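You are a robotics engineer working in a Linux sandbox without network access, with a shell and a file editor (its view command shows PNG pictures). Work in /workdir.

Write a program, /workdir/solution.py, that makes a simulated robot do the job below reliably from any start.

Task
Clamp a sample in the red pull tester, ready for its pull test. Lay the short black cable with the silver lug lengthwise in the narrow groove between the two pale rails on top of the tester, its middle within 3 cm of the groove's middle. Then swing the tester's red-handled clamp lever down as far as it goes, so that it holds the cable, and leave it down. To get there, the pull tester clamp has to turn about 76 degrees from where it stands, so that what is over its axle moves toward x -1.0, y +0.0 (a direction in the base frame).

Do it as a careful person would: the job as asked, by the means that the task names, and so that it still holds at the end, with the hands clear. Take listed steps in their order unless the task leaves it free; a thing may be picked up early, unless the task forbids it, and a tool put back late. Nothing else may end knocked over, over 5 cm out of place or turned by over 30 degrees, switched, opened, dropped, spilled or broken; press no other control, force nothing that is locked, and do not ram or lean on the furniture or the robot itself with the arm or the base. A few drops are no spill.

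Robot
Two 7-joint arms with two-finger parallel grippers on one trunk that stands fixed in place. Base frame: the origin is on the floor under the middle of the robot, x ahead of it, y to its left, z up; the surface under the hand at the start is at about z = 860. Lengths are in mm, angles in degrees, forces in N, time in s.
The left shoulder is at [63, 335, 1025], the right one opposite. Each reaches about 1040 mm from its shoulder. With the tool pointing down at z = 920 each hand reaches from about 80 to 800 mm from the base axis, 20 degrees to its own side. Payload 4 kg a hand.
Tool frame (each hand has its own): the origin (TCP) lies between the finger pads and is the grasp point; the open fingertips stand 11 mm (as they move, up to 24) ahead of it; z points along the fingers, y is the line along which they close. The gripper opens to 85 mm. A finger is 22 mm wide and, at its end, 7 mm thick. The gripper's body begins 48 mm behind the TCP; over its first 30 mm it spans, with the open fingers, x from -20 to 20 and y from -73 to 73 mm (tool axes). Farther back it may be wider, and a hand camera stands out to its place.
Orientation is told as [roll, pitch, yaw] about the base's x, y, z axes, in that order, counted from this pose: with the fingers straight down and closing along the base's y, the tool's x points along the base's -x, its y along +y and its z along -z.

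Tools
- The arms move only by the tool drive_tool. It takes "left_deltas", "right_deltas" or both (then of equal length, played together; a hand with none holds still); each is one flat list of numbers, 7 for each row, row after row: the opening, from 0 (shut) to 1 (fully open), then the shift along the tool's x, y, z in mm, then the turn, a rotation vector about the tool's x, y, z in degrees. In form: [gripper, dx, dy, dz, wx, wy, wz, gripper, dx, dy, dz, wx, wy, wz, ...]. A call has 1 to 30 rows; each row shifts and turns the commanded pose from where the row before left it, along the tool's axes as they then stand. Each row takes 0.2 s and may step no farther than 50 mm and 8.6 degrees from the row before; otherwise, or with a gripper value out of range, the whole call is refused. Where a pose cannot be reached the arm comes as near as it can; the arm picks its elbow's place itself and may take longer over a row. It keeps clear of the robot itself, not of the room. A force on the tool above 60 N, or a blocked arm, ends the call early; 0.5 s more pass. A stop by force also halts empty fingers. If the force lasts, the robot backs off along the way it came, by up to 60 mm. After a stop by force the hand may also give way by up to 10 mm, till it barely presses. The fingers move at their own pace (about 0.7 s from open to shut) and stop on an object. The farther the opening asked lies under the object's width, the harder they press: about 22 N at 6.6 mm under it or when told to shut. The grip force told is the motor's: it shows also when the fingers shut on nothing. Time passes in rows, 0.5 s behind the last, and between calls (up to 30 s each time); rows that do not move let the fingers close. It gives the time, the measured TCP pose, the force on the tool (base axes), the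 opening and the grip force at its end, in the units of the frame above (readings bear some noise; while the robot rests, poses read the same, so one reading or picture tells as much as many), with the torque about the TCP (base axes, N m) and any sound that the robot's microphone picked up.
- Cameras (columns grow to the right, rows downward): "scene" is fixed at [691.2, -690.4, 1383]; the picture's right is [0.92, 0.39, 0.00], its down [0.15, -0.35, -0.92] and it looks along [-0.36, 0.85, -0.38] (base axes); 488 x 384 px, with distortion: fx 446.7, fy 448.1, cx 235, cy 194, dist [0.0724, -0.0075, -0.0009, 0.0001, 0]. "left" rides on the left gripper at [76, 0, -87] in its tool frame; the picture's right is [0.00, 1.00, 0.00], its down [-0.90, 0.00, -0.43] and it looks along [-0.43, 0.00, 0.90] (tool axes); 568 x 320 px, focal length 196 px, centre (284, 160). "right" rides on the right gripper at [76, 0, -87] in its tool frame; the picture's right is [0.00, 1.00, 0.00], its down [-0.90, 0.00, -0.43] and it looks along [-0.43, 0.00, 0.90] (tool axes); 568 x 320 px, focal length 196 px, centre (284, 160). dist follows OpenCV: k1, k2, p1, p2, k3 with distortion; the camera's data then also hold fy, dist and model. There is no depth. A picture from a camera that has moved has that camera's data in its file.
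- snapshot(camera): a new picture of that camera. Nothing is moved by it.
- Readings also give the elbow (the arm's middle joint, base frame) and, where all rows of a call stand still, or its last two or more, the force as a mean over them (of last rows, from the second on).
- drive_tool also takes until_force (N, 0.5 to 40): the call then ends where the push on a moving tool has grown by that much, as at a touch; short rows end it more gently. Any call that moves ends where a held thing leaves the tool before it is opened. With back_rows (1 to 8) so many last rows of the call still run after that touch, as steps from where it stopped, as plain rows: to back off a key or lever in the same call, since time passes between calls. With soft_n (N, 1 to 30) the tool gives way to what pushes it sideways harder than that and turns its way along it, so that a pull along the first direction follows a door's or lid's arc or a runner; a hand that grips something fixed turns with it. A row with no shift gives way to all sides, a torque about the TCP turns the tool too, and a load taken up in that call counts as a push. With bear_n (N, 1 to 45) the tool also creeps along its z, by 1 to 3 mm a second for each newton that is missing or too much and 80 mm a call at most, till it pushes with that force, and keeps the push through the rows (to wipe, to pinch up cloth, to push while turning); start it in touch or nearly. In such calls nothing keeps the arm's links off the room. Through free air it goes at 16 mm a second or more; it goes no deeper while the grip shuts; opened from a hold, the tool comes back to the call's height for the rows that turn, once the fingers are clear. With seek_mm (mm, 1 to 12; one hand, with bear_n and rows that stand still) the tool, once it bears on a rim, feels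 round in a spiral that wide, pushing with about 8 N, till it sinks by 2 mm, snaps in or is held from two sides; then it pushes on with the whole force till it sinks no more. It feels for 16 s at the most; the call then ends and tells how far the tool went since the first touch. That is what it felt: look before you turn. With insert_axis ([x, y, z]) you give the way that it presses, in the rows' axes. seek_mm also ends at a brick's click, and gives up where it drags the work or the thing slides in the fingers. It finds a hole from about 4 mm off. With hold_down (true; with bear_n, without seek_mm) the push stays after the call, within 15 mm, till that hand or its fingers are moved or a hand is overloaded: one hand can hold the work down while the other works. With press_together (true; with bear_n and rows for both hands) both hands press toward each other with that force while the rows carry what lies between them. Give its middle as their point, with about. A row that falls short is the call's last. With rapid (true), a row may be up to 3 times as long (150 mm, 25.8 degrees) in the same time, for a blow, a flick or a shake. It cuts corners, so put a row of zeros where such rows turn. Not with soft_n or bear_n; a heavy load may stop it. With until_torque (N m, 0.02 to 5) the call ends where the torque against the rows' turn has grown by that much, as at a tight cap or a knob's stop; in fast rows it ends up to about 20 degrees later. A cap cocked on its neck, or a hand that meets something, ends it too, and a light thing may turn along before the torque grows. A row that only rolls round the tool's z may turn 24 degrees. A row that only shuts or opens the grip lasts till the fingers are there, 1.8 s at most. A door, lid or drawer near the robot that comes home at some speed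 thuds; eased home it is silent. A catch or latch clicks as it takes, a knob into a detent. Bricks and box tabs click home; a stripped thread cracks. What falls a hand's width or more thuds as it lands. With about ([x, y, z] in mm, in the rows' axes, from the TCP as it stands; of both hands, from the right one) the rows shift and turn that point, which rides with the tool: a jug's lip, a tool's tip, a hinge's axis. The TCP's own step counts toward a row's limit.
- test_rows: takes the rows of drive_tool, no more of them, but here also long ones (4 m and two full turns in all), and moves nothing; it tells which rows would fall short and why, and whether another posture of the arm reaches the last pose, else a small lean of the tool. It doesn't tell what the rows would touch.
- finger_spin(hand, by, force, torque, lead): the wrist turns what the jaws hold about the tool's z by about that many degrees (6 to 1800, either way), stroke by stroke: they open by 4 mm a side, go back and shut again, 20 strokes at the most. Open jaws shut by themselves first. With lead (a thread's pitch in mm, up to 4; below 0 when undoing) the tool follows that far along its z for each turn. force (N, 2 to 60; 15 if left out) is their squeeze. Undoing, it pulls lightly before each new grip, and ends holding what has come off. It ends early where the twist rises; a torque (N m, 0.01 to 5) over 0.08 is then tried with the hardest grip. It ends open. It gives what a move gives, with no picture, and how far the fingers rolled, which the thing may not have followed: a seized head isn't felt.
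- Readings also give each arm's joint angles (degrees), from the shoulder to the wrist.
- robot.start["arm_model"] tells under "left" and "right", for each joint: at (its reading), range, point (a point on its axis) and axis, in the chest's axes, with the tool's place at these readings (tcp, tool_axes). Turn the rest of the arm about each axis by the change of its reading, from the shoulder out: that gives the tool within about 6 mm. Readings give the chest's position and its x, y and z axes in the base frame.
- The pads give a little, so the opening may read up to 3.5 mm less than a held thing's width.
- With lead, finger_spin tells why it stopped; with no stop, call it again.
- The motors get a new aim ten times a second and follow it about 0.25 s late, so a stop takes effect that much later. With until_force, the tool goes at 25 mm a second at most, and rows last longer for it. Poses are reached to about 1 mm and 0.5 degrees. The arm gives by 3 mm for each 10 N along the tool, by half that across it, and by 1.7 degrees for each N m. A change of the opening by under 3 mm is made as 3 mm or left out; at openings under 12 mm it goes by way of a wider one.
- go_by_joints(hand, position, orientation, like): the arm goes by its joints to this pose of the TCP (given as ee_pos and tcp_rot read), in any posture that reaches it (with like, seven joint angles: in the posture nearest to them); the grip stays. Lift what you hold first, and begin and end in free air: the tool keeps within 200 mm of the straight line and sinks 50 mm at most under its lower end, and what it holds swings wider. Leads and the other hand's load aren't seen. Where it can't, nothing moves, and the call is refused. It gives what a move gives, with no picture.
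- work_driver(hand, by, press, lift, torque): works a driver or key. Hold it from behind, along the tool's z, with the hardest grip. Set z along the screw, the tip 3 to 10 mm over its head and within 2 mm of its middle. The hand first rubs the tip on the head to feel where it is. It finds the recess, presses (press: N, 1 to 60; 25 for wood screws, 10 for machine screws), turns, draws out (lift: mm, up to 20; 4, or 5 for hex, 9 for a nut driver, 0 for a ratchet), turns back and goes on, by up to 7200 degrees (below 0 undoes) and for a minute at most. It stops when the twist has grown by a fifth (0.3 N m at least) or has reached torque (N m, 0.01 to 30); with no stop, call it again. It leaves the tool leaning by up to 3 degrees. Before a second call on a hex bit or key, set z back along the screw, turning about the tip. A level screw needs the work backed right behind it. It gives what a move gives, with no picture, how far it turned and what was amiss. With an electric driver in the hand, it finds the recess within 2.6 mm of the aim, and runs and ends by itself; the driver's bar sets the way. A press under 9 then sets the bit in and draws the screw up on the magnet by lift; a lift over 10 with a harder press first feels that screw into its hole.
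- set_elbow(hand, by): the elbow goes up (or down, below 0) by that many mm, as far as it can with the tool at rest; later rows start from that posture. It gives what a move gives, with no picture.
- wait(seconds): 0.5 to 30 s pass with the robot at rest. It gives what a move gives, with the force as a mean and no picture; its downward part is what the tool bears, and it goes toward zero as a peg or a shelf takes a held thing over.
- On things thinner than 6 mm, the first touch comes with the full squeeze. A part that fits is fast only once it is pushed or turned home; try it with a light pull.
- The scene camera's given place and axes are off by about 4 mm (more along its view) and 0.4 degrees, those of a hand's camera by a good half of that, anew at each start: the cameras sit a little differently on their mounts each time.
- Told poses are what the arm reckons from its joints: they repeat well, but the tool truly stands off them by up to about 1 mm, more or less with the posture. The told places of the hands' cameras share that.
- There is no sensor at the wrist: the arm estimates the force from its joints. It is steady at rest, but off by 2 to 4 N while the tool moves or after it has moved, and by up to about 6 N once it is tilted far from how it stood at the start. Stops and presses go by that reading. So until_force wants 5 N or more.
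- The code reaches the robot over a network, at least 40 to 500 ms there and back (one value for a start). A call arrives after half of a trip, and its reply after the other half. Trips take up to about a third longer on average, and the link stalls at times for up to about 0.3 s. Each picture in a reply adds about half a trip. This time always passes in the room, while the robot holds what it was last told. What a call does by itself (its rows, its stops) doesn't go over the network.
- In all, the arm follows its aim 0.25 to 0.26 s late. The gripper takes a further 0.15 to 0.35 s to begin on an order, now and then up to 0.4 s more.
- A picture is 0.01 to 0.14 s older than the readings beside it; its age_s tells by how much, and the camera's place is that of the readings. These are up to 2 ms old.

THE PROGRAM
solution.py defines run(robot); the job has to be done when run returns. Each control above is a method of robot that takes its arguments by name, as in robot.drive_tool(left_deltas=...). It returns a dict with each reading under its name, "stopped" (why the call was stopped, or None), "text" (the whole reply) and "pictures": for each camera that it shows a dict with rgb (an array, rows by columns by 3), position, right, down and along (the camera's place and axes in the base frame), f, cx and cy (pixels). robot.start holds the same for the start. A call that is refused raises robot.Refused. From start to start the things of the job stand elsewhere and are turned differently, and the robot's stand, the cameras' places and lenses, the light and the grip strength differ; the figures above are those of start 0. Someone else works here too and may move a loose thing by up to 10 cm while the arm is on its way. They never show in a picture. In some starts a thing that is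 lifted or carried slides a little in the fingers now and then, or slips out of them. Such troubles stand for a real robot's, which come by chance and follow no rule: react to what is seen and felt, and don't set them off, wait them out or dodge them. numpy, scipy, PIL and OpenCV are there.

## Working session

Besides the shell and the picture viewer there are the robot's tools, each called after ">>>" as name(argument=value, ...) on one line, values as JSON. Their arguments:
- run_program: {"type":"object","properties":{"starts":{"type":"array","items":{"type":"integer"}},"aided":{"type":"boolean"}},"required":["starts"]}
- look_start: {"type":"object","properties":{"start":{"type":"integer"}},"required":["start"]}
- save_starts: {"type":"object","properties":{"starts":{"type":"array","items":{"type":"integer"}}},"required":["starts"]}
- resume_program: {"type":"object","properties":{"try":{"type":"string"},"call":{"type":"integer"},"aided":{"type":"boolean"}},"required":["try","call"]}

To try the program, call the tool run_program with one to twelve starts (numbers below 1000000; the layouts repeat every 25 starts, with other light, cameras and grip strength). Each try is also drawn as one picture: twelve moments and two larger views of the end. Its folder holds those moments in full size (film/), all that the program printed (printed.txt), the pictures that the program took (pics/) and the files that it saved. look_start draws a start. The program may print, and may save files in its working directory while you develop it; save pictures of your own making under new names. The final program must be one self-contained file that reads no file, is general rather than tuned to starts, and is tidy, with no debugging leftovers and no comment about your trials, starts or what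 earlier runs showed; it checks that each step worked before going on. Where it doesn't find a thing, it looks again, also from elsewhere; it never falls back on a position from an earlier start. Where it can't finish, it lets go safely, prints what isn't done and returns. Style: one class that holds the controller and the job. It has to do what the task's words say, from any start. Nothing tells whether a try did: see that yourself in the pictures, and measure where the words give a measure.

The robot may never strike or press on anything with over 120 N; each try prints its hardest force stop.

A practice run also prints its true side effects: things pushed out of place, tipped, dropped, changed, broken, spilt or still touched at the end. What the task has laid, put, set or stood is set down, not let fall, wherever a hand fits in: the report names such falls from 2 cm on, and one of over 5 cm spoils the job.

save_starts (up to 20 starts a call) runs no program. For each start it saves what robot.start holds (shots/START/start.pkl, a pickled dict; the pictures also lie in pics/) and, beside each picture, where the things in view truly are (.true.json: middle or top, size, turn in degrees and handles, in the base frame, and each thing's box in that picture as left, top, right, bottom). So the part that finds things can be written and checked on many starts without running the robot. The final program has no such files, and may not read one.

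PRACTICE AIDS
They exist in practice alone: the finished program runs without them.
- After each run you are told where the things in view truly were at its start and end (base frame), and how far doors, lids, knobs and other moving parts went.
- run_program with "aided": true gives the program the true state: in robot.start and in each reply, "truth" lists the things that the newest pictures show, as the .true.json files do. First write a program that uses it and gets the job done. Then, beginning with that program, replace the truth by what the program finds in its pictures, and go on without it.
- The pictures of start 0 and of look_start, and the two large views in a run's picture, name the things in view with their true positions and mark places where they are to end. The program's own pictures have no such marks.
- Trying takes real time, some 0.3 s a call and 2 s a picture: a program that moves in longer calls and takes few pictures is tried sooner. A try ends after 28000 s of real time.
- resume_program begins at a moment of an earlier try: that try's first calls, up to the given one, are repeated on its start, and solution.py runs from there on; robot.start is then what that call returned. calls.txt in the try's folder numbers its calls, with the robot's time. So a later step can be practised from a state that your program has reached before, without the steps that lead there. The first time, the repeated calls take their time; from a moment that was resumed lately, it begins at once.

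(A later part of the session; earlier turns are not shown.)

```bash
cd /workdir && wc -l main.py && cat main.py
```

```text
930 main.py
"""Lay the black cable in the pull tester's groove and swing the clamp lever down on it.

The right hand does the job and finds everything with its own camera; the left one keeps out
of the way. Lengths are in mm, angles in degrees, forces in N. The tester's frame has its
origin in the middle of the groove's floor, x across the groove toward the lever's axle,
y along the groove away from the hand wheel, and z up.
"""
import itertools

import cv2
import numpy as np
from scipy.spatial import cKDTree
from scipy.spatial.transform import Rotation

UP = np.array([0.0, 0.0, 1.0])
BENCH_Z = 860.0

# The robot.
TOOL_DOWN = np.diag([-1.0, 1.0, -1.0])
FULL_OPENING = 85.0
SHOULDER = np.array([63.0, -335.0, 1025.0])
WRIST_LENGTH = 310.0
WRIST_REACH = 705.0
LEFT_REST = np.array([300.0, 480.0, 1250.0])

# The cable: a stiff black rod with the lug at one end.
ROD_LENGTH = 120.0
ROD_RADIUS = 4.5
LUG_LENGTH = 49.0

# The tester, in its own frame.
TESTER_HEIGHT = 80.0
TESTER_HALF = np.array([70.0, 165.0])
RAIL_OFFSET = 14.0
RAIL_HEIGHT = 8.0
RAIL_LENGTH = 200.0
TESTER_BOXES = np.array([
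    [[-70, -167, -80], [70, 167, 0]],      # housing
    [[-82, -62, -40], [-70, -38, -16]],    # zero button
    [[-30, 110, 0], [30, 160, 35]],        # block
    [[-30, -160, 0], [30, -110, 35]],      # block by the wheel
    [[-62, -185, -12], [62, -158, 112]],   # hand wheel
    [[40, -260, 38], [68, -185, 62]],      # its crank
    [[39, 31, 0], [57, 69, 28]],           # the lever's bearing
], dtype=float)
LEVER_AXLE = np.array([48.0, 50.0, 17.0])
LEVER_UP = 80.0
HANDLE_SPAN = (106.0, 160.0)
HANDLE_RADIUS = 9.0

# How the job is done.
GRASP_OPENING = 21.0
VIEW_OPENING = 50.0
TOUCH_FORCE = 7.0
PUSH_RADIUS = 140.0
PUSH_LIMIT = 52.0
CABLE_TRIES = 10
LEVER_TRIES = 3


class PullTesterJob:
    """The controller, the picture finding and the steps of the job."""

    def __init__(self, robot):
        self.robot = robot
        self.state = robot.start
        self.aim = {hand: self.pose(hand) for hand in ("left", "right")}
        self.opening = FULL_OPENING
        self.camera_shift = 0.0
        self.origin = None
        self.axes = np.eye(3)
        self.lever_angle = LEVER_UP
        self.holding = False
        self.pictures = []
        self.failed_grasps = []
        self.cable_laid = False
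        self.lever_down = False

    # ---------------------------------------------------------------- geometry

    @staticmethod
    def unit(vector):
        return np.asarray(vector, float) / np.linalg.norm(vector)

    @staticmethod
    def turn(axis, angle):
        return Rotation.from_rotvec(np.radians(angle) * np.asarray(axis, float)).as_matrix()

    @staticmethod
    def level(angle):
        """The level direction at this angle from the base's x."""
        return np.array([np.cos(np.radians(angle)), np.sin(np.radians(angle)), 0.0])

    def tool_axes(self, camera_side, lean=0.0, toward=(1.0, 0.0, 0.0)):
        """Fingers down with the camera on the given side, then tipped toward a direction."""
        x = self.unit(camera_side)
        z = self.unit(x * x[2] - UP)
        tipping = self.turn(self.unit(np.cross(toward, UP)), lean)
        return tipping @ np.column_stack([x, np.cross(z, x), z])

    def to_base(self, points):
        return self.origin + np.asarray(points, float) @ self.axes.T

    def to_tester(self, points):
        return (np.asarray(points, float) - self.origin) @ self.axes

    def lever_axes(self, angle):
        """The direction along the lever and the one out of its back."""
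        cos, sin = np.cos(np.radians(angle)), np.sin(np.radians(angle))
        return self.axes @ [-cos, 0.0, sin], self.axes @ [sin, 0.0, cos]

    @staticmethod
    def fingertip(opening):
        """How far the fingertips stand ahead of the TCP."""
        return np.sqrt(57.5 ** 2 - (opening / 2 - 5.5) ** 2) - 33.0

    def finger_parts(self, opening):
        """Both fingers as wedges: an x span, then (y from, y to, z) at either end."""
        pad, tip = opening / 2, self.fingertip(opening)
        parts = [((-11, 11), (pad, pad + 7, tip), (pad, pad + 7, tip - 8)),
                 ((-11, 11), (pad, pad + 13, tip - 8), (pad, pad + 13, tip - 34)),
                 ((-14, 14), (pad, pad + 13, tip - 34), (pad - 2, pad + 29, tip - 44)),
                 ((-18, 18), (pad - 2, pad + 29, tip - 44), (10, 63 + 0.12 * opening, -69))]
        return parts + [(x, (-a[0], -a[1], a[2]), (-b[0], -b[1], b[2])) for x, a, b in parts]

    @staticmethod
    def wedge_points(wedge, spacing):
        x, near, far = (np.array(part, float) for part in wedge)
        sizes = (x[1] - x[0], max(abs(near[1] - near[0]), abs(far[1] - far[0])), near[2] - far[2])
        i, j, k = (grid.ravel() for grid in np.meshgrid(
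            *(np.linspace(0, 1, int(abs(size) / spacing) + 2) for size in sizes)))
        end = near + k[:, None] * (far - near)
        return np.column_stack([x[0] + i * (x[1] - x[0]),
                                end[:, 0] + j * (end[:, 1] - end[:, 0]), end[:, 2]])

    def hand_points(self, opening):
        """Points that fill the hand, its camera and a held cable, in the tool's frame."""
        body = [((-20, 20), (-66, 66, -69), (-45, 45, -82)),
                ((-38, 38), (-38, 38, -82), (-38, 38, -230)),
                ((-55, -38), (-20, 20, -80), (-20, 20, -120)),
                ((38, 100), (-16, 16, -80), (-16, 16, -118)),
                ((30, 83), (-46, 46, -135), (-46, 46, -160))]
        if self.holding:
            body.append(((-85, 100), (-6, 6, 24), (-6, 6, 16)))
        return np.vstack([self.wedge_points(part, 6) for part in self.finger_parts(opening)]
                         + [self.wedge_points(part, 12) for part in body])

    def clearance(self, pose, hand):
        """The least distance from the hand's points at this pose to the tester and its lever."""
        points = pose[0] + hand @ pose[1].T
        local = self.to_tester(points)[:, None]
        outside = np.maximum(TESTER_BOXES[:, 0] - local, local - TESTER_BOXES[:, 1])
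        boxes = np.linalg.norm(np.maximum(outside, 0), axis=2) + np.minimum(outside.max(2), 0)
        along = self.lever_axes(self.lever_angle)[0]
        points = points - self.to_base(LEVER_AXLE)
        reach = np.clip(points @ along, 0, HANDLE_SPAN[1] - 3)
        lever = np.linalg.norm(points - reach[:, None] * along, axis=1) - HANDLE_RADIUS - 1
        return min(boxes.min(), lever.min())

    @staticmethod
    def wrist_turn(pose):
        """The camera's side, counted from the way that the arm points: near the last joint's angle."""
        out, side = pose[0] - WRIST_LENGTH * pose[1][:, 2] - SHOULDER, pose[1][:, 0]
        angle = np.degrees(np.arctan2(side[1], side[0]) - np.arctan2(out[1], out[0]))
        return (angle + 180) % 360 - 180

    def in_reach(self, pose):
        wrist = pose[0] - WRIST_LENGTH * pose[1][:, 2] - SHOULDER
        return (np.linalg.norm(wrist) < WRIST_REACH and np.hypot(*wrist[:2]) > 170
                and abs(self.wrist_turn(pose)) < 166)

    # ------------------------------------------------------------------ motion

    def pose(self, hand="right"):
        turned = Rotation.from_euler("xyz", self.state[hand + "_tcp_rot"], degrees=True)
        return np.array(self.state[hand + "_ee_pos"], float), turned.as_matrix() @ TOOL_DOWN

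    @staticmethod
    def between(start, end, step, turn):
        """Evenly spaced poses that lead from one pose to another, the last one included."""
        twist = Rotation.from_matrix(start[1].T @ end[1]).as_rotvec()
        count = int(np.ceil(max(np.linalg.norm(end[0] - start[0]) / step,
                                np.degrees(np.linalg.norm(twist)) / turn, 1)))
        return [(start[0] + share * (end[0] - start[0]),
                 start[1] @ Rotation.from_rotvec(share * twist).as_matrix())
                for share in np.arange(1, count + 1) / count]

    def move(self, *poses, hand="right", step=40.0, rest=0, **options):
        """Drive straight from pose to pose. False if the robot stopped on the way."""
        path = [self.aim[hand]]
        for pose in poses:
            path += self.between(path[-1], pose, step, 8.0)
        path += [path[-1]] * rest
        grip = self.opening / FULL_OPENING if hand == "right" else 1.0
        rows = [[grip, *(a[1].T @ (b[0] - a[0])),
                 *Rotation.from_matrix(a[1].T @ b[1]).as_rotvec(degrees=True)]
                for a, b in zip(path, path[1:])]
        for first in range(0, len(rows), 30):
            options[hand + "_deltas"] = np.ravel(rows[first:first + 30]).tolist()
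            self.state = self.robot.drive_tool(**options)
            if self.state["stopped"]:
                self.aim[hand] = self.pose(hand)
                return False
            self.aim[hand] = path[min(first + 30, len(rows))]
        return True

    def settle(self, pose):
        """Take out what the hand, standing in free air, is off the pose."""
        for _ in range(2):
            position, axes = self.pose()
            fix = pose[1] @ axes.T
            if (np.linalg.norm(pose[0] - position) < 0.8
                    and Rotation.from_matrix(fix).magnitude() < np.radians(0.5)):
                break
            self.move((self.aim["right"][0] + pose[0] - position, fix @ self.aim["right"][1]), rest=1)
        self.aim["right"] = pose

    def shift(self, offset, **options):
        position, axes = self.aim["right"]
        return self.move((position + offset, axes), **options)

    def touch(self, offset):
        """Feel along the offset. True if the hand met something."""
        return not self.shift(offset, step=2.5, until_force=TOUCH_FORCE)

    def set_opening(self, opening):
        self.opening = opening
        self.move(rest=1)
        if opening > 0 and abs(self.state["right_width"] - opening) > 3:
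            self.move(rest=3)

    def route(self, goal):
        """Poses that lead to the goal clear of the tester, with the wrist turning the way it can."""
        start = self.aim["right"]
        hand = np.vstack([self.hand_points(self.opening),
                          self.hand_points(max(self.state["right_width"], 0))])[::3]
        wanted = min(self.clearance(start, hand) - 2, self.clearance(goal, hand) - 2, 18)
        swing = self.wrist_turn(goal) - self.wrist_turn(start)
        top = max(start[0][2], goal[0][2])
        detours = [[]]
        for rise, back in itertools.product((0, 50, 110, 180), (0, 70, 150)):
            detours.append([(np.append((pose[0] - back * self.axes[:, 0])[:2], top + rise), pose[1])
                            for pose in (start, goal)])
        best = None
        for detour in detours:
            poses = detour + [goal]
            if abs(swing) > 120:
                first, last = detour or (start, goal)
                middle = (first[0] + last[0]) / 2
                outward = self.unit((middle - SHOULDER) * [1, 1, 0])
                side = self.turn(UP, self.wrist_turn(start) + swing / 2) @ outward
                poses.insert(len(detour) // 2, (middle, self.tool_axes(side, 15, outward)))
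            path = [start]
            for pose in poses:
                path += self.between(path[-1], pose, 12.0, 6.0)
            room = min(min(self.clearance(pose, hand) for pose in path) - wanted, 0)
            room -= 5 * (not all(self.in_reach(pose) for pose in poses[:-1]))
            if best is None or room > best[0]:
                best = (room, poses)
            if room == 0:
                break
        return best[1]

    def travel(self, goal, step=40.0):
        """Go to a pose in free air. False if the hand was stopped or fell short."""
        if not self.move(*self.route(goal), step=step, rest=1):
            return False
        if np.linalg.norm(self.pose()[0] - goal[0]) > 8:
            self.move(rest=3)
        return np.linalg.norm(self.pose()[0] - goal[0]) < 8

    # ---------------------------------------------------------------- pictures

    def prepare(self, picture, hand):
        """Add float colours and a mask of what the hand's own fingers leave in view."""
        picture = dict(picture)
        for key in ("position", "right", "down", "along"):
            picture[key] = np.array(picture[key], float)
        picture["colour"] = cv2.GaussianBlur(np.asarray(picture["rgb"], np.float32), (0, 0), 0.6)
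        position, axes = self.pose(hand)
        if hand == "right":
            picture["position"] += self.camera_shift * picture["right"]
        hidden = np.zeros(picture["colour"].shape[:2], np.uint8)
        for part in self.finger_parts(max(self.state[hand + "_width"], 0)):
            outline = self.project(picture, position + self.wedge_points(part, 200) @ axes.T)
            cv2.fillConvexPoly(hidden, cv2.convexHull(np.int32(np.round(outline))), 1)
        hidden[int(picture["cy"] + 0.6 * picture["f"]):] = 1
        picture["seen"] = 1 - cv2.dilate(hidden, np.ones((9, 9), np.uint8))
        return picture

    def look(self):
        reply = self.robot.snapshot(camera="right")
        return self.prepare(reply["pictures"]["right"], "right")

    @staticmethod
    def project(picture, points):
        """Columns and rows of points, counted from the first pixel's middle."""
        offset = np.asarray(points, float) - picture["position"]
        depth = np.maximum(offset @ picture["along"], 1.0)
        return np.stack([picture["cx"] - 0.5 + picture["f"] * (offset @ picture["right"]) / depth,
                         picture["cy"] - 0.5 + picture["f"] * (offset @ picture["down"]) / depth], -1)

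    def rectify(self, picture, origin, first, rows, second, columns):
        """The picture as it lies on a plane grid: its colours, and where it is seen."""
        grid = origin + rows[:, None, None] * first + columns[None, :, None] * second
        pixels = self.project(picture, grid).astype(np.float32)
        colour = cv2.remap(picture["colour"], pixels, None, cv2.INTER_LINEAR,
                           borderMode=cv2.BORDER_REPLICATE)
        return colour, cv2.remap(picture["seen"], pixels, None, cv2.INTER_NEAREST) > 0

    @staticmethod
    def on_level(picture, point, height):
        """The point moved along its line of sight to a height."""
        sight = point - picture["position"]
        return picture["position"] + sight * (height - picture["position"][2]) / sight[2]

    @staticmethod
    def redness(colour):
        return np.log((colour[..., 0] + 6) / (colour[..., 1] + 6))

    @staticmethod
    def unlike_black(colour):
        """Low for black and dark grey, high for what is bright or coloured, on a log scale."""
        high, low = colour.max(-1), colour.min(-1)
        return np.log(high + 1.5 * (high - low) + 25)

    @staticmethod
    def fit_line(stations, offsets):
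        """Slope and offset of a line through the values, with strays left out."""
        keep = np.ones(len(stations), bool)
        for _ in range(4):
            line = np.polyfit(stations[keep], offsets[keep], 1)
< truncated lines 335-630 >
...                  if ends is not None:
                        return ends
                    rejected.append(place)
        return None

    def low_things(self, ends):
        """Points on the tops of the yellow and the white things that lie beside the cable."""
        picture, middle = self.pictures[-1], self.cable_middle(ends)
        along = self.unit((ends[1] - ends[0]) * [1, 1, 0])
        across = np.cross(UP, along)
        stations, offsets = np.arange(-110.0, 111, 2), np.arange(-150.0, 151, 2)
        points = [np.zeros((1, 3))]
        for thing, top in (("yellow", BENCH_Z + 25), ("white", BENCH_Z + 10)):
            origin = np.append(middle[:2], top - 5)
            colour, seen = self.rectify(picture, origin, along, stations, across, offsets)
            yellow = np.log((colour[..., 1] + 6) / (colour[..., 2] + 6))
            wood = seen & (yellow > 0.12) & (yellow < 0.85) & (self.redness(colour) < 0.5)
            if wood.sum() < 200:
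                continue
            yellow -= np.median(yellow[wood])
            bright = colour[..., 2] > 1.6 * np.median(colour[..., 2][wood])
            found = (yellow > 0.55) if thing == "yellow" else (yellow < -0.2) & bright
            found = cv2.morphologyEx(np.uint8(found & seen), cv2.MORPH_OPEN, np.ones((3, 3), np.uint8))
            i, j = np.nonzero(found * (np.abs(offsets) > 12))
            points.append(origin + 5 * UP + stations[i, None] * along + offsets[j, None] * across)
        return np.vstack(points)

    def rod_ahead(self):
        """How far ahead of the fingers the held black rod ends, or None if that isn't seen."""
        picture = self.look()
        position, axes = self.pose()
        stations, offsets = np.arange(13.0, 104.0), np.arange(-3.0, 3.1, 0.5)
        colour, _ = self.rectify(picture, position + 19 * axes[:, 2], axes[:, 0], stations,
                                 axes[:, 1], offsets)
        shade = self.unlike_black(colour).mean(1)
        rises = np.array([np.median(shade[k:k + 10]) - np.percentile(shade[:k], 85)
                          for k in range(6, len(stations) - 4)])
        if rises.max() < 0.25:
            return None
        near = 6 + np.flatnonzero(rises > min(0.6 * rises.max(), 0.35))[0]
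        return stations[near + np.argmax(np.diff(shade[near - 1:near + 9]))]

    # ------------------------------------------------------------------- steps

    def locate_tester(self):
        """Clear the left hand away and fix the tester's frame from two close looks at its rails."""
        self.pictures = [self.prepare(self.state["pictures"][hand], hand) for hand in ("right", "left")]
        self.move((LEFT_REST, self.tool_axes(self.level(240))), hand="left")
        self.set_opening(0.0)
        self.calibrate_camera()
        self.opening = FULL_OPENING
        pictures = self.pictures
        for y in (None, 0.0, -200.0, 150.0):
            if y is not None:
                self.move((np.array([340.0, y, 1220.0]), self.tool_axes(self.level(165), 15)), rest=3)
                pictures = [self.look()]
            if not self.spot_tester(pictures):
                continue
            for far in ((-105, 0, 125), (-130, -40, 160)):
                self.travel(self.over_groove(far))
                if self.find_rails(self.look(), 50, np.arange(-14, 14.1, 1.0)):
                    self.travel(self.over_groove((-25, -20, 85)))
                    if self.align_to_rails(self.look()):
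                        return True
            self.travel(self.over_groove((-200, 0, 220)))
        return False

    def over_groove(self, place):
        """The hand at a place in the tester's frame, across the groove and leaning clear of the lever."""
        for lean in (20, 25, 30, 35):
            pose = (self.to_base(place), self.tool_axes(self.axes[:, 1], lean, self.axes[:, 0]))
            if self.in_reach(pose):
                break
        return pose

    def plan_grasp(self, ends):
        """The best way to pinch the rod: the pose with the fingertips level with its underside."""
        along, middle = self.unit(ends[1] - ends[0]), self.cable_middle(ends)
        hand = self.hand_points(GRASP_OPENING)
        hand = hand[hand[:, 2] < 8]
        fingers = np.vstack([self.wedge_points(part, 4) for part in self.finger_parts(GRASP_OPENING)])
        low = self.low_things(ends)
        near_low = cKDTree(low[:, :2])
        plans = []
        for offset, sign, lean in itertools.product((-10, 8, -30, -48), (1, -1),
                                                    (0, 6, -6, 11, -11, 15, -15, 19, -19)):
            if sign * offset > 12:
                continue
            axes = self.turn(along, lean) @ self.tool_axes(sign * along)
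            depth = self.fingertip(GRASP_OPENING) - ROD_RADIUS
            pose = (middle + offset * along - depth * axes[:, 2], axes)
            if not (self.in_reach(pose) and self.in_reach((pose[0] + 40 * UP, axes))):
                continue
            room = self.clearance((pose[0] + 2 * UP, axes), hand)
            points = pose[0] + fingers @ axes.T
            distance, nearest = near_low.query(points[:, :2])
            low_room = np.maximum(distance, points[:, 2] - low[nearest, 2] + 4).min()
            cost = (abs(lean) + 0.15 * abs(offset + 10) + 5 * (sign < 0) + 5 * max(9 - room, 0)
                    + 2.5 * max(7 - low_room, 0)
                    + 12 * sum(np.linalg.norm(pose[0] - old) < 6 for old in self.failed_grasps))
            if room > 3:
                plans.append({"cost": cost, "pose": pose, "lean": lean, "middle": -sign * offset,
                              "rod_end": sign * (ROD_LENGTH * (sign > 0) - 84.5 - offset)})
        return min(plans, key=lambda plan: plan["cost"], default=None)

    def has_cable(self):
        self.holding = self.opening == 0 and 5.5 < self.state["right_width"] < 13
        return self.holding

    def let_go(self, rise=45.0):
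        """Open the fingers a little and draw them straight back."""
        self.holding = False
        self.set_opening(17.0)
        self.shift(-rise * self.aim["right"][1][:, 2], step=15.0, rest=1)

    def grasp_cable(self, ends, plan):
        """Come down astride the rod, after a last look at it, and pinch it. True if it is held."""
        position, axes = plan["pose"]
        self.opening = GRASP_OPENING
        above = (position - 32 * axes[:, 2], axes)
        if not self.travel(above):
            return False
        self.settle(above)
        picture = self.look()
        rod = self.trace_rod(picture, *ends, width=8.0)
        if rod is None:
            return False
        seen = (rod["ends"] - position) @ axes
        seen = seen[np.argsort(seen[:, 0])]
        slope = (seen[1, 1] - seen[0, 1]) / (seen[1, 0] - seen[0, 0])
        aside = seen[0, 1] - slope * seen[0, 0]
        if abs(aside) > 5 or abs(slope) > 0.08 or abs(seen[1, 0] - plan["rod_end"]) > 10:
            return False
        position = position + aside * axes[:, 1]
        self.failed_grasps.append(position)
        if self.move((position - 12 * axes[:, 2], axes), step=8.0, until_force=12):
            self.touch(17 * axes[:, 2])
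        if abs(plan["lean"]) > 3:
            self.set_opening(13.5)
            self.shift(-3 * axes[:, 2])
            self.touch(7 * axes[:, 2])
        if (position - self.pose()[0]) @ axes[:, 2] > ROD_RADIUS + 4:
            self.let_go()
            return False
        self.set_opening(0.0)
        if not self.has_cable():
            self.let_go()
            return False
        self.failed_grasps.pop()
        return True

    def put_back(self, pose):
        """Set the held cable down where it was taken from."""
        if self.travel((pose[0] - 25 * pose[1][:, 2], pose[1]), step=25.0) and self.has_cable():
            self.touch(26 * pose[1][:, 2])
        self.let_go()

    def lay_cable(self, plan):
        """Carry the held cable over the groove and set it down there. True if it was let go there."""
        taken = self.pose()
        self.shift(-32 * taken[1][:, 2], step=12.0)
        for place in ((-125, plan["middle"] * -1, 62), (-7, plan["middle"] * -1, 58)):
            hover = self.over_groove(place)
            if not (self.has_cable() and self.travel(hover, step=25.0) and self.has_cable()):
                return False
        end = self.rod_ahead()
        middle = None if end is None else plan["middle"] + end - plan["rod_end"]
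        if middle is None or not -20 < middle < 55:
            self.put_back(taken)
            return False
        axes = hover[1]
        held = axes @ [middle, 0.0, self.fingertip(2 * ROD_RADIUS) - ROD_RADIUS]
        above = (self.to_base([-0.5, 0, RAIL_HEIGHT + 16]) - held, axes)
        if not (self.move(above, step=8.0, rest=1) and self.has_cable()):
            return False
        self.settle(above)
        if self.has_cable() and self.touch(-16 * UP) and self.has_cable():
            self.shift(1.5 * UP)
        self.let_go()
        return True

    def is_seated(self, ends):
        """Whether the cable lies flat between the rails with its middle near the groove's."""
        tail, neck = self.to_tester(ends)
        eye = neck + (LUG_LENGTH - 8) * self.unit(neck - tail)
        middle = self.to_tester(self.cable_middle(ends))
        return (max(abs(tail[0]), abs(neck[0])) < 9 and abs(eye[0]) < 7 and abs(middle[1]) < 25
                and abs(neck[2] - tail[2]) < 4 and abs(middle[2] - ROD_RADIUS) < 6)

    def seat_cable(self):
        """Take the cable from wherever it is to the groove, till it is seen there. Its ends, or None."""
        ends = self.find_cable()
        for _ in range(CABLE_TRIES):
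            if ends is None or self.is_seated(ends):
                return ends
            plan = self.plan_grasp(ends)
            laid = plan is not None and self.grasp_cable(ends, plan) and self.lay_cable(plan)
            if self.has_cable():
                self.put_back(plan["pose"])
            ends = None
            if laid:
                lug_side = np.sign(plan["rod_end"] - plan["middle"] - 60)
                ends = self.measure_cable(self.to_base(
                    [[0, lug_side * y, ROD_RADIUS] for y in (84.5, 84.5 - ROD_LENGTH)]))
            if ends is None:
                self.pictures = [self.look()]
                ends = self.find_cable()
        return ends if ends is not None and self.is_seated(ends) else None

    def push_pose(self, angle, lean, offset, gap=0.0):
        """The shut fingers' edge on the back of the handle, with the lever at this angle."""
        along, back = self.lever_axes(angle)
        axes = self.tool_axes(-self.axes[:, 0], lean, self.axes[:, 0])
        overhang = (HANDLE_SPAN[1] - PUSH_RADIUS) * max(np.tan(np.radians(angle + lean - 90)), 0)
        edge = (self.to_base(LEVER_AXLE + [0, offset, 0]) + PUSH_RADIUS * along
                + (HANDLE_RADIUS + overhang + gap) * back)
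        return edge - axes @ [11.0, 0.0, self.fingertip(0)], axes

    def push_lever(self, offset):
        """Push the handle round its arc with the shut fingers, till it goes no farther."""
        for lean in (30, 35, 40, 45, 50):
            behind = self.push_pose(self.lever_angle, lean, offset, gap=14.0)
            above = (behind[0] - 45 * behind[1][:, 2], behind[1])
            if self.in_reach(behind) and self.in_reach(above):
                break
        self.opening = 0.0
        if not (self.travel(above) and self.move(behind, step=10.0, rest=1)):
            return
        self.settle(behind)
        angles = np.arange(-8, 95, 0.2)
        arc = np.array([self.push_pose(angle, lean, offset)[0] for angle in angles])
        side, stalls, before = self.axes[:, 1], 0, np.inf
        for _ in range(70):
            position = self.pose()[0]
            angle = angles[np.linalg.norm(arc - position, axis=1).argmin()]
            force = np.linalg.norm(self.state["right_wrist_force"])
            stalls = stalls + 1 if angle < 4 and before - angle < 0.65 else 0
            if stalls == 2 or force > PUSH_LIMIT or angle < -5:
                break
            stride = np.clip(min((PUSH_LIMIT - force) / 2, 1.5 * angle), 4.0, 16.0)
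            way = self.push_pose(angle - np.degrees(stride / PUSH_RADIUS), lean, offset)[0] - position
            before = angle
            if not self.shift(way - 0.7 * side * (way @ side), step=6.0, rest=1):
                break
        self.lever_angle = float(np.clip(angle, 0, LEVER_UP))
        position, axes = self.push_pose(self.lever_angle, lean, offset, gap=14.0)
        self.move((position, axes), (position - 45 * axes[:, 2], axes), step=10.0)

    def inspect_clamp(self, ends):
        """Look at the tester from in front. The lever's angle and offset, and whether the cable is in."""
        lever, cable_in = None, False
        self.opening = FULL_OPENING
        for place, lean in (((-125, 35, 200), 25), ((-160, 10, 160), 20), ((-90, 60, 235), 25)):
            self.travel((self.to_base(place), self.tool_axes(-self.axes[:, 0], lean, self.axes[:, 0])))
            self.pictures = [self.look()]
            lever = lever or self.find_lever(self.pictures[0])
            rod = self.trace_rod(self.pictures[0], *ends, width=7.0)
            cable_in = cable_in or (rod is not None
                                    and np.linalg.norm(rod["ends"].mean(0) - ends.mean(0)) < 30)
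            if lever and cable_in:
                break
        return lever, cable_in

    def clamp_cable(self, ends):
        """Swing the lever down on the cable, checking both before and after."""
        for tries_left in range(LEVER_TRIES, -1, -1):
            lever, self.cable_laid = self.inspect_clamp(ends)
            if lever is None:
                return
            self.lever_angle = lever[0]
            self.lever_down = lever[0] < 3.5
            if self.lever_down or not self.cable_laid or not tries_left:
                return
            self.push_lever(lever[1])

    def do_job(self):
        if not self.locate_tester():
            print("The pull tester's groove was not found.")
            return
        for _ in range(2):
            ends = self.seat_cable()
            self.cable_laid = ends is not None
            if not self.cable_laid:
                return
            self.clamp_cable(ends)
            if self.cable_laid or self.lever_angle < LEVER_UP - 8:
                return

    def run(self):
        try:
            self.do_job()
        except self.robot.Refused as refusal:
            print("The robot refused a move:", refusal)
        if not self.cable_laid:
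            print("Not done: the cable is not seen lying in the groove.")
        if not self.lever_down:
            print("Not done: the clamp lever is not seen all the way down.")
        if self.cable_laid and self.lever_down:
            print("Done: the cable lies in the groove and the clamp lever is down.")


def run(robot):
    PullTesterJob(robot).run()
```

```bash
cd /workdir && cat dev/tail.py && cat dev/geo.py && cat dev/mont.py && ls runs runs/008_start0
```

```text
# ======== development wrapper (logs to a file) ========
import pickle as _pk, sys as _sys, traceback as _tb, functools as _ft
np.set_printoptions(precision=1,suppress=True,linewidth=250)
_log=open('log.txt','w'); _depth=[0]; _n=[0]; _T={}
def _w(*a): print('  '*_depth[0],*a,file=_log,flush=True)
def _f(v):
    if isinstance(v,np.ndarray): return np.array2string(v.ravel() if v.size<7 else v.ravel()[:0]).replace('  ',' ')
    if isinstance(v,dict): return '{pic}' if 'rgb' in v else '{'+', '.join(f'{k}:{_f(x)}' for k,x in v.items())+'}'
    if isinstance(v,(list,tuple)): return '('+', '.join(_f(x) for x in v[:4])+')'
    if isinstance(v,(float,np.floating)): return f'{v:.2f}'
    return str(v)
def _wrap(name):
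    fn=getattr(PullTesterJob,name)
    def g(self,*a,**k):
        big=name in('locate_tester','find_cable','measure_cable','grasp_cable','lay_cable','push_lever','inspect_clamp','put_back','drag_clear','nudge')
        if big: _w('>',name,'t',self.state['clock']); _depth[0]+=1
        r=fn(self,*a,**k)
        if big: _depth[0]-=1
        x=''
        if name in('find_rails','align_to_rails','spot_tester'): x=f'{self.origin} {np.degrees(np.arctan2(self.axes[1,0],self.axes[0,0])):.2f}'
        if name=='calibrate_camera': x=f'{self.camera_shift:.2f}'
        if name=='is_seated': x=_f(self.to_tester(a[0]))
        if name in('touch','set_opening','settle'): x=f"{self.state['right_ee_pos']} F{self.state['right_wrist_force']} w{self.state['right_width']}"
        if not(name=='trace_rod' and _sys._getframe(1).f_code.co_name=='spot_cables') and not(name=='travel' and r): _w('<',name,_f(r),x)
        return r
    setattr(PullTesterJob,name,g)
for _m in 'locate_tester calibrate_camera spot_tester find_rails align_to_rails find_lever trace_rod spot_cables triangulate measure_cable find_cable rod_ahead plan_grasp grasp_cable lay_cable put_back is_seated push_lever inspect_clamp touch set_opening settle travel drag_clear nudge'.split():
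    if hasattr(PullTesterJob,_m): _wrap(_m)
class _Spy:
    def __init__(s,r): s._r=r; s.start=r.start; s.Refused=r.Refused; s.job=None; s.calls=0
    def __getattr__(s,n):
        def c(**k):
            if n=='drive_tool' and 'HOOK' in globals(): HOOK(s,k)
            r=getattr(s._r,n)(**k); s.calls+=1
            for t in r.get('truth') or []: _T[t['name']]=t
            if n=='drive_tool':
                fr=_sys._getframe(); st=[]
                while fr: st.append(fr.f_code.co_name); fr=fr.f_back
                if r['stopped'] and 'touch' not in st: _w('!STOP',s.calls,r['stopped'][:150],r['right_ee_pos'],r['right_wrist_force'],r['right_width'])
                if 'push_lever' in st and 'shift' in st: _w('p',s.job.to_tester(r['right_ee_pos']),r['right_wrist_force'])
                for l in r['text'].split('\n'):
                    if 'sound' in l or 'short' in l or 'heard' in l: _w('!TXT',l[:160])
            if n=='snapshot':
                c_=_T.get('crimped cable tail',{}); _n[0]+=1
                _w('snap',_n[0],'call',s.calls,s.job.state['right_ee_pos'],s.job.state['right_tcp_rot'],'J7',s.job.state['right_joint angles'][6],*( ['TRUE',c_.get('centre'),c_.get('yaw'),c_.get('tilt'),_T.get('pull tester clamp',{}).get('now')] if _T else []))
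                _pk.dump((r['pictures']['right'],{a:b for a,b in s.job.state.items() if a not in('pictures','truth')},dict(_T),{a:getattr(s.job,a) for a in('origin','axes','camera_shift','opening','lever_angle')}),open(f's{_n[0]:02d}.pkl','wb'))
            return r
        return c
def run(robot):
    spy=_Spy(robot); spy.job=PullTesterJob(spy)
    try: spy.job.run()
    except Exception: _w(_tb.format_exc()); raise
    _w('END',spy.job.cable_laid,spy.job.lever_down)
import numpy as np, pickle, cv2
def proj(p,P):
    d=np.asarray(P,float)-p['position']; z=d@p['along']
    return np.stack([p['cx']+p['f']*(d@p['right'])/z,p['cy']+p['f']*(d@p['down'])/z],-1)
def ray(p,u,v): return p['along']+p['right']*(u-p['cx'])/p['f']+p['down']*(v-p['cy'])/p['f']
def hit(p,u,v,z):
    r=ray(p,u,v); return p['position']+r*(z-p['position'][2])/r[2]
def ortho(p,x0,x1,y0,y1,z,s):
    X,Y=np.meshgrid(np.arange(x0,x1,s),np.arange(y0,y1,s),indexing='ij')
    uv=proj(p,np.stack([X,Y,np.full_like(X,z,dtype=float)],-1)).astype(np.float32)
    return cv2.remap(p['rgb'],uv[...,0]-.5,uv[...,1]-.5,cv2.INTER_CUBIC)
def tri(obs):
    A=np.zeros((3,3));b=np.zeros(3)
    for p,u,v in obs:
        r=ray(p,u,v);r=r/np.linalg.norm(r);M=np.eye(3)-np.outer(r,r);A+=M;b+=M@p['position']
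    return np.linalg.solve(A,b)
import sys,pickle
from PIL import Image,ImageDraw
out=sys.argv[1]; sc=float(sys.argv[2]); n=int(sys.argv[3]); fs=sys.argv[4:]
ims=[]
for f in fs:
    i=Image.fromarray(pickle.load(open(f,'rb'))[0]['rgb']) if f.endswith('pkl') else Image.open(f).convert('RGB')
    i=i.resize((int(i.width*sc),int(i.height*sc)),Image.BICUBIC); ImageDraw.Draw(i).text((3,3),f[-40:],fill=(255,0,255)); ims.append(i)
w=max(i.width for i in ims);h=max(i.height for i in ims)
S=Image.new('RGB',(w*n,h*((len(ims)+n-1)//n)))
for k,i in enumerate(ims): S.paste(i,(k%n*w,k//n*h))
S.save(out)
runs:
002_start1
004_start0
005_start0
006_start3
007_start3
008_start0

runs/008_start0:
calls.txt
film
film.png
log.txt
pics
printed.txt
s01.pkl
s02.pkl
s03.pkl
s04.pkl
s05.pkl
s06.pkl
s07.pkl
s08.pkl
s09.pkl
s10.pkl
s11.pkl
s12.pkl
s13.pkl
s14.pkl
s15.pkl
s16.pkl
s17.pkl
s18.pkl
s19.pkl
s20.pkl
s21.pkl
s22.pkl
s23.pkl
s24.pkl
s25.pkl
s26.pkl
s27.pkl
s28.pkl
s29.pkl
s30.pkl
s31.pkl
s32.pkl
s33.pkl
s34.pkl
s35.pkl
s36.pkl
s37.pkl
s38.pkl
s39.pkl
s40.pkl
s41.pkl
s42.pkl
s43.pkl
s44.pkl
s45.pkl
solution.py
```

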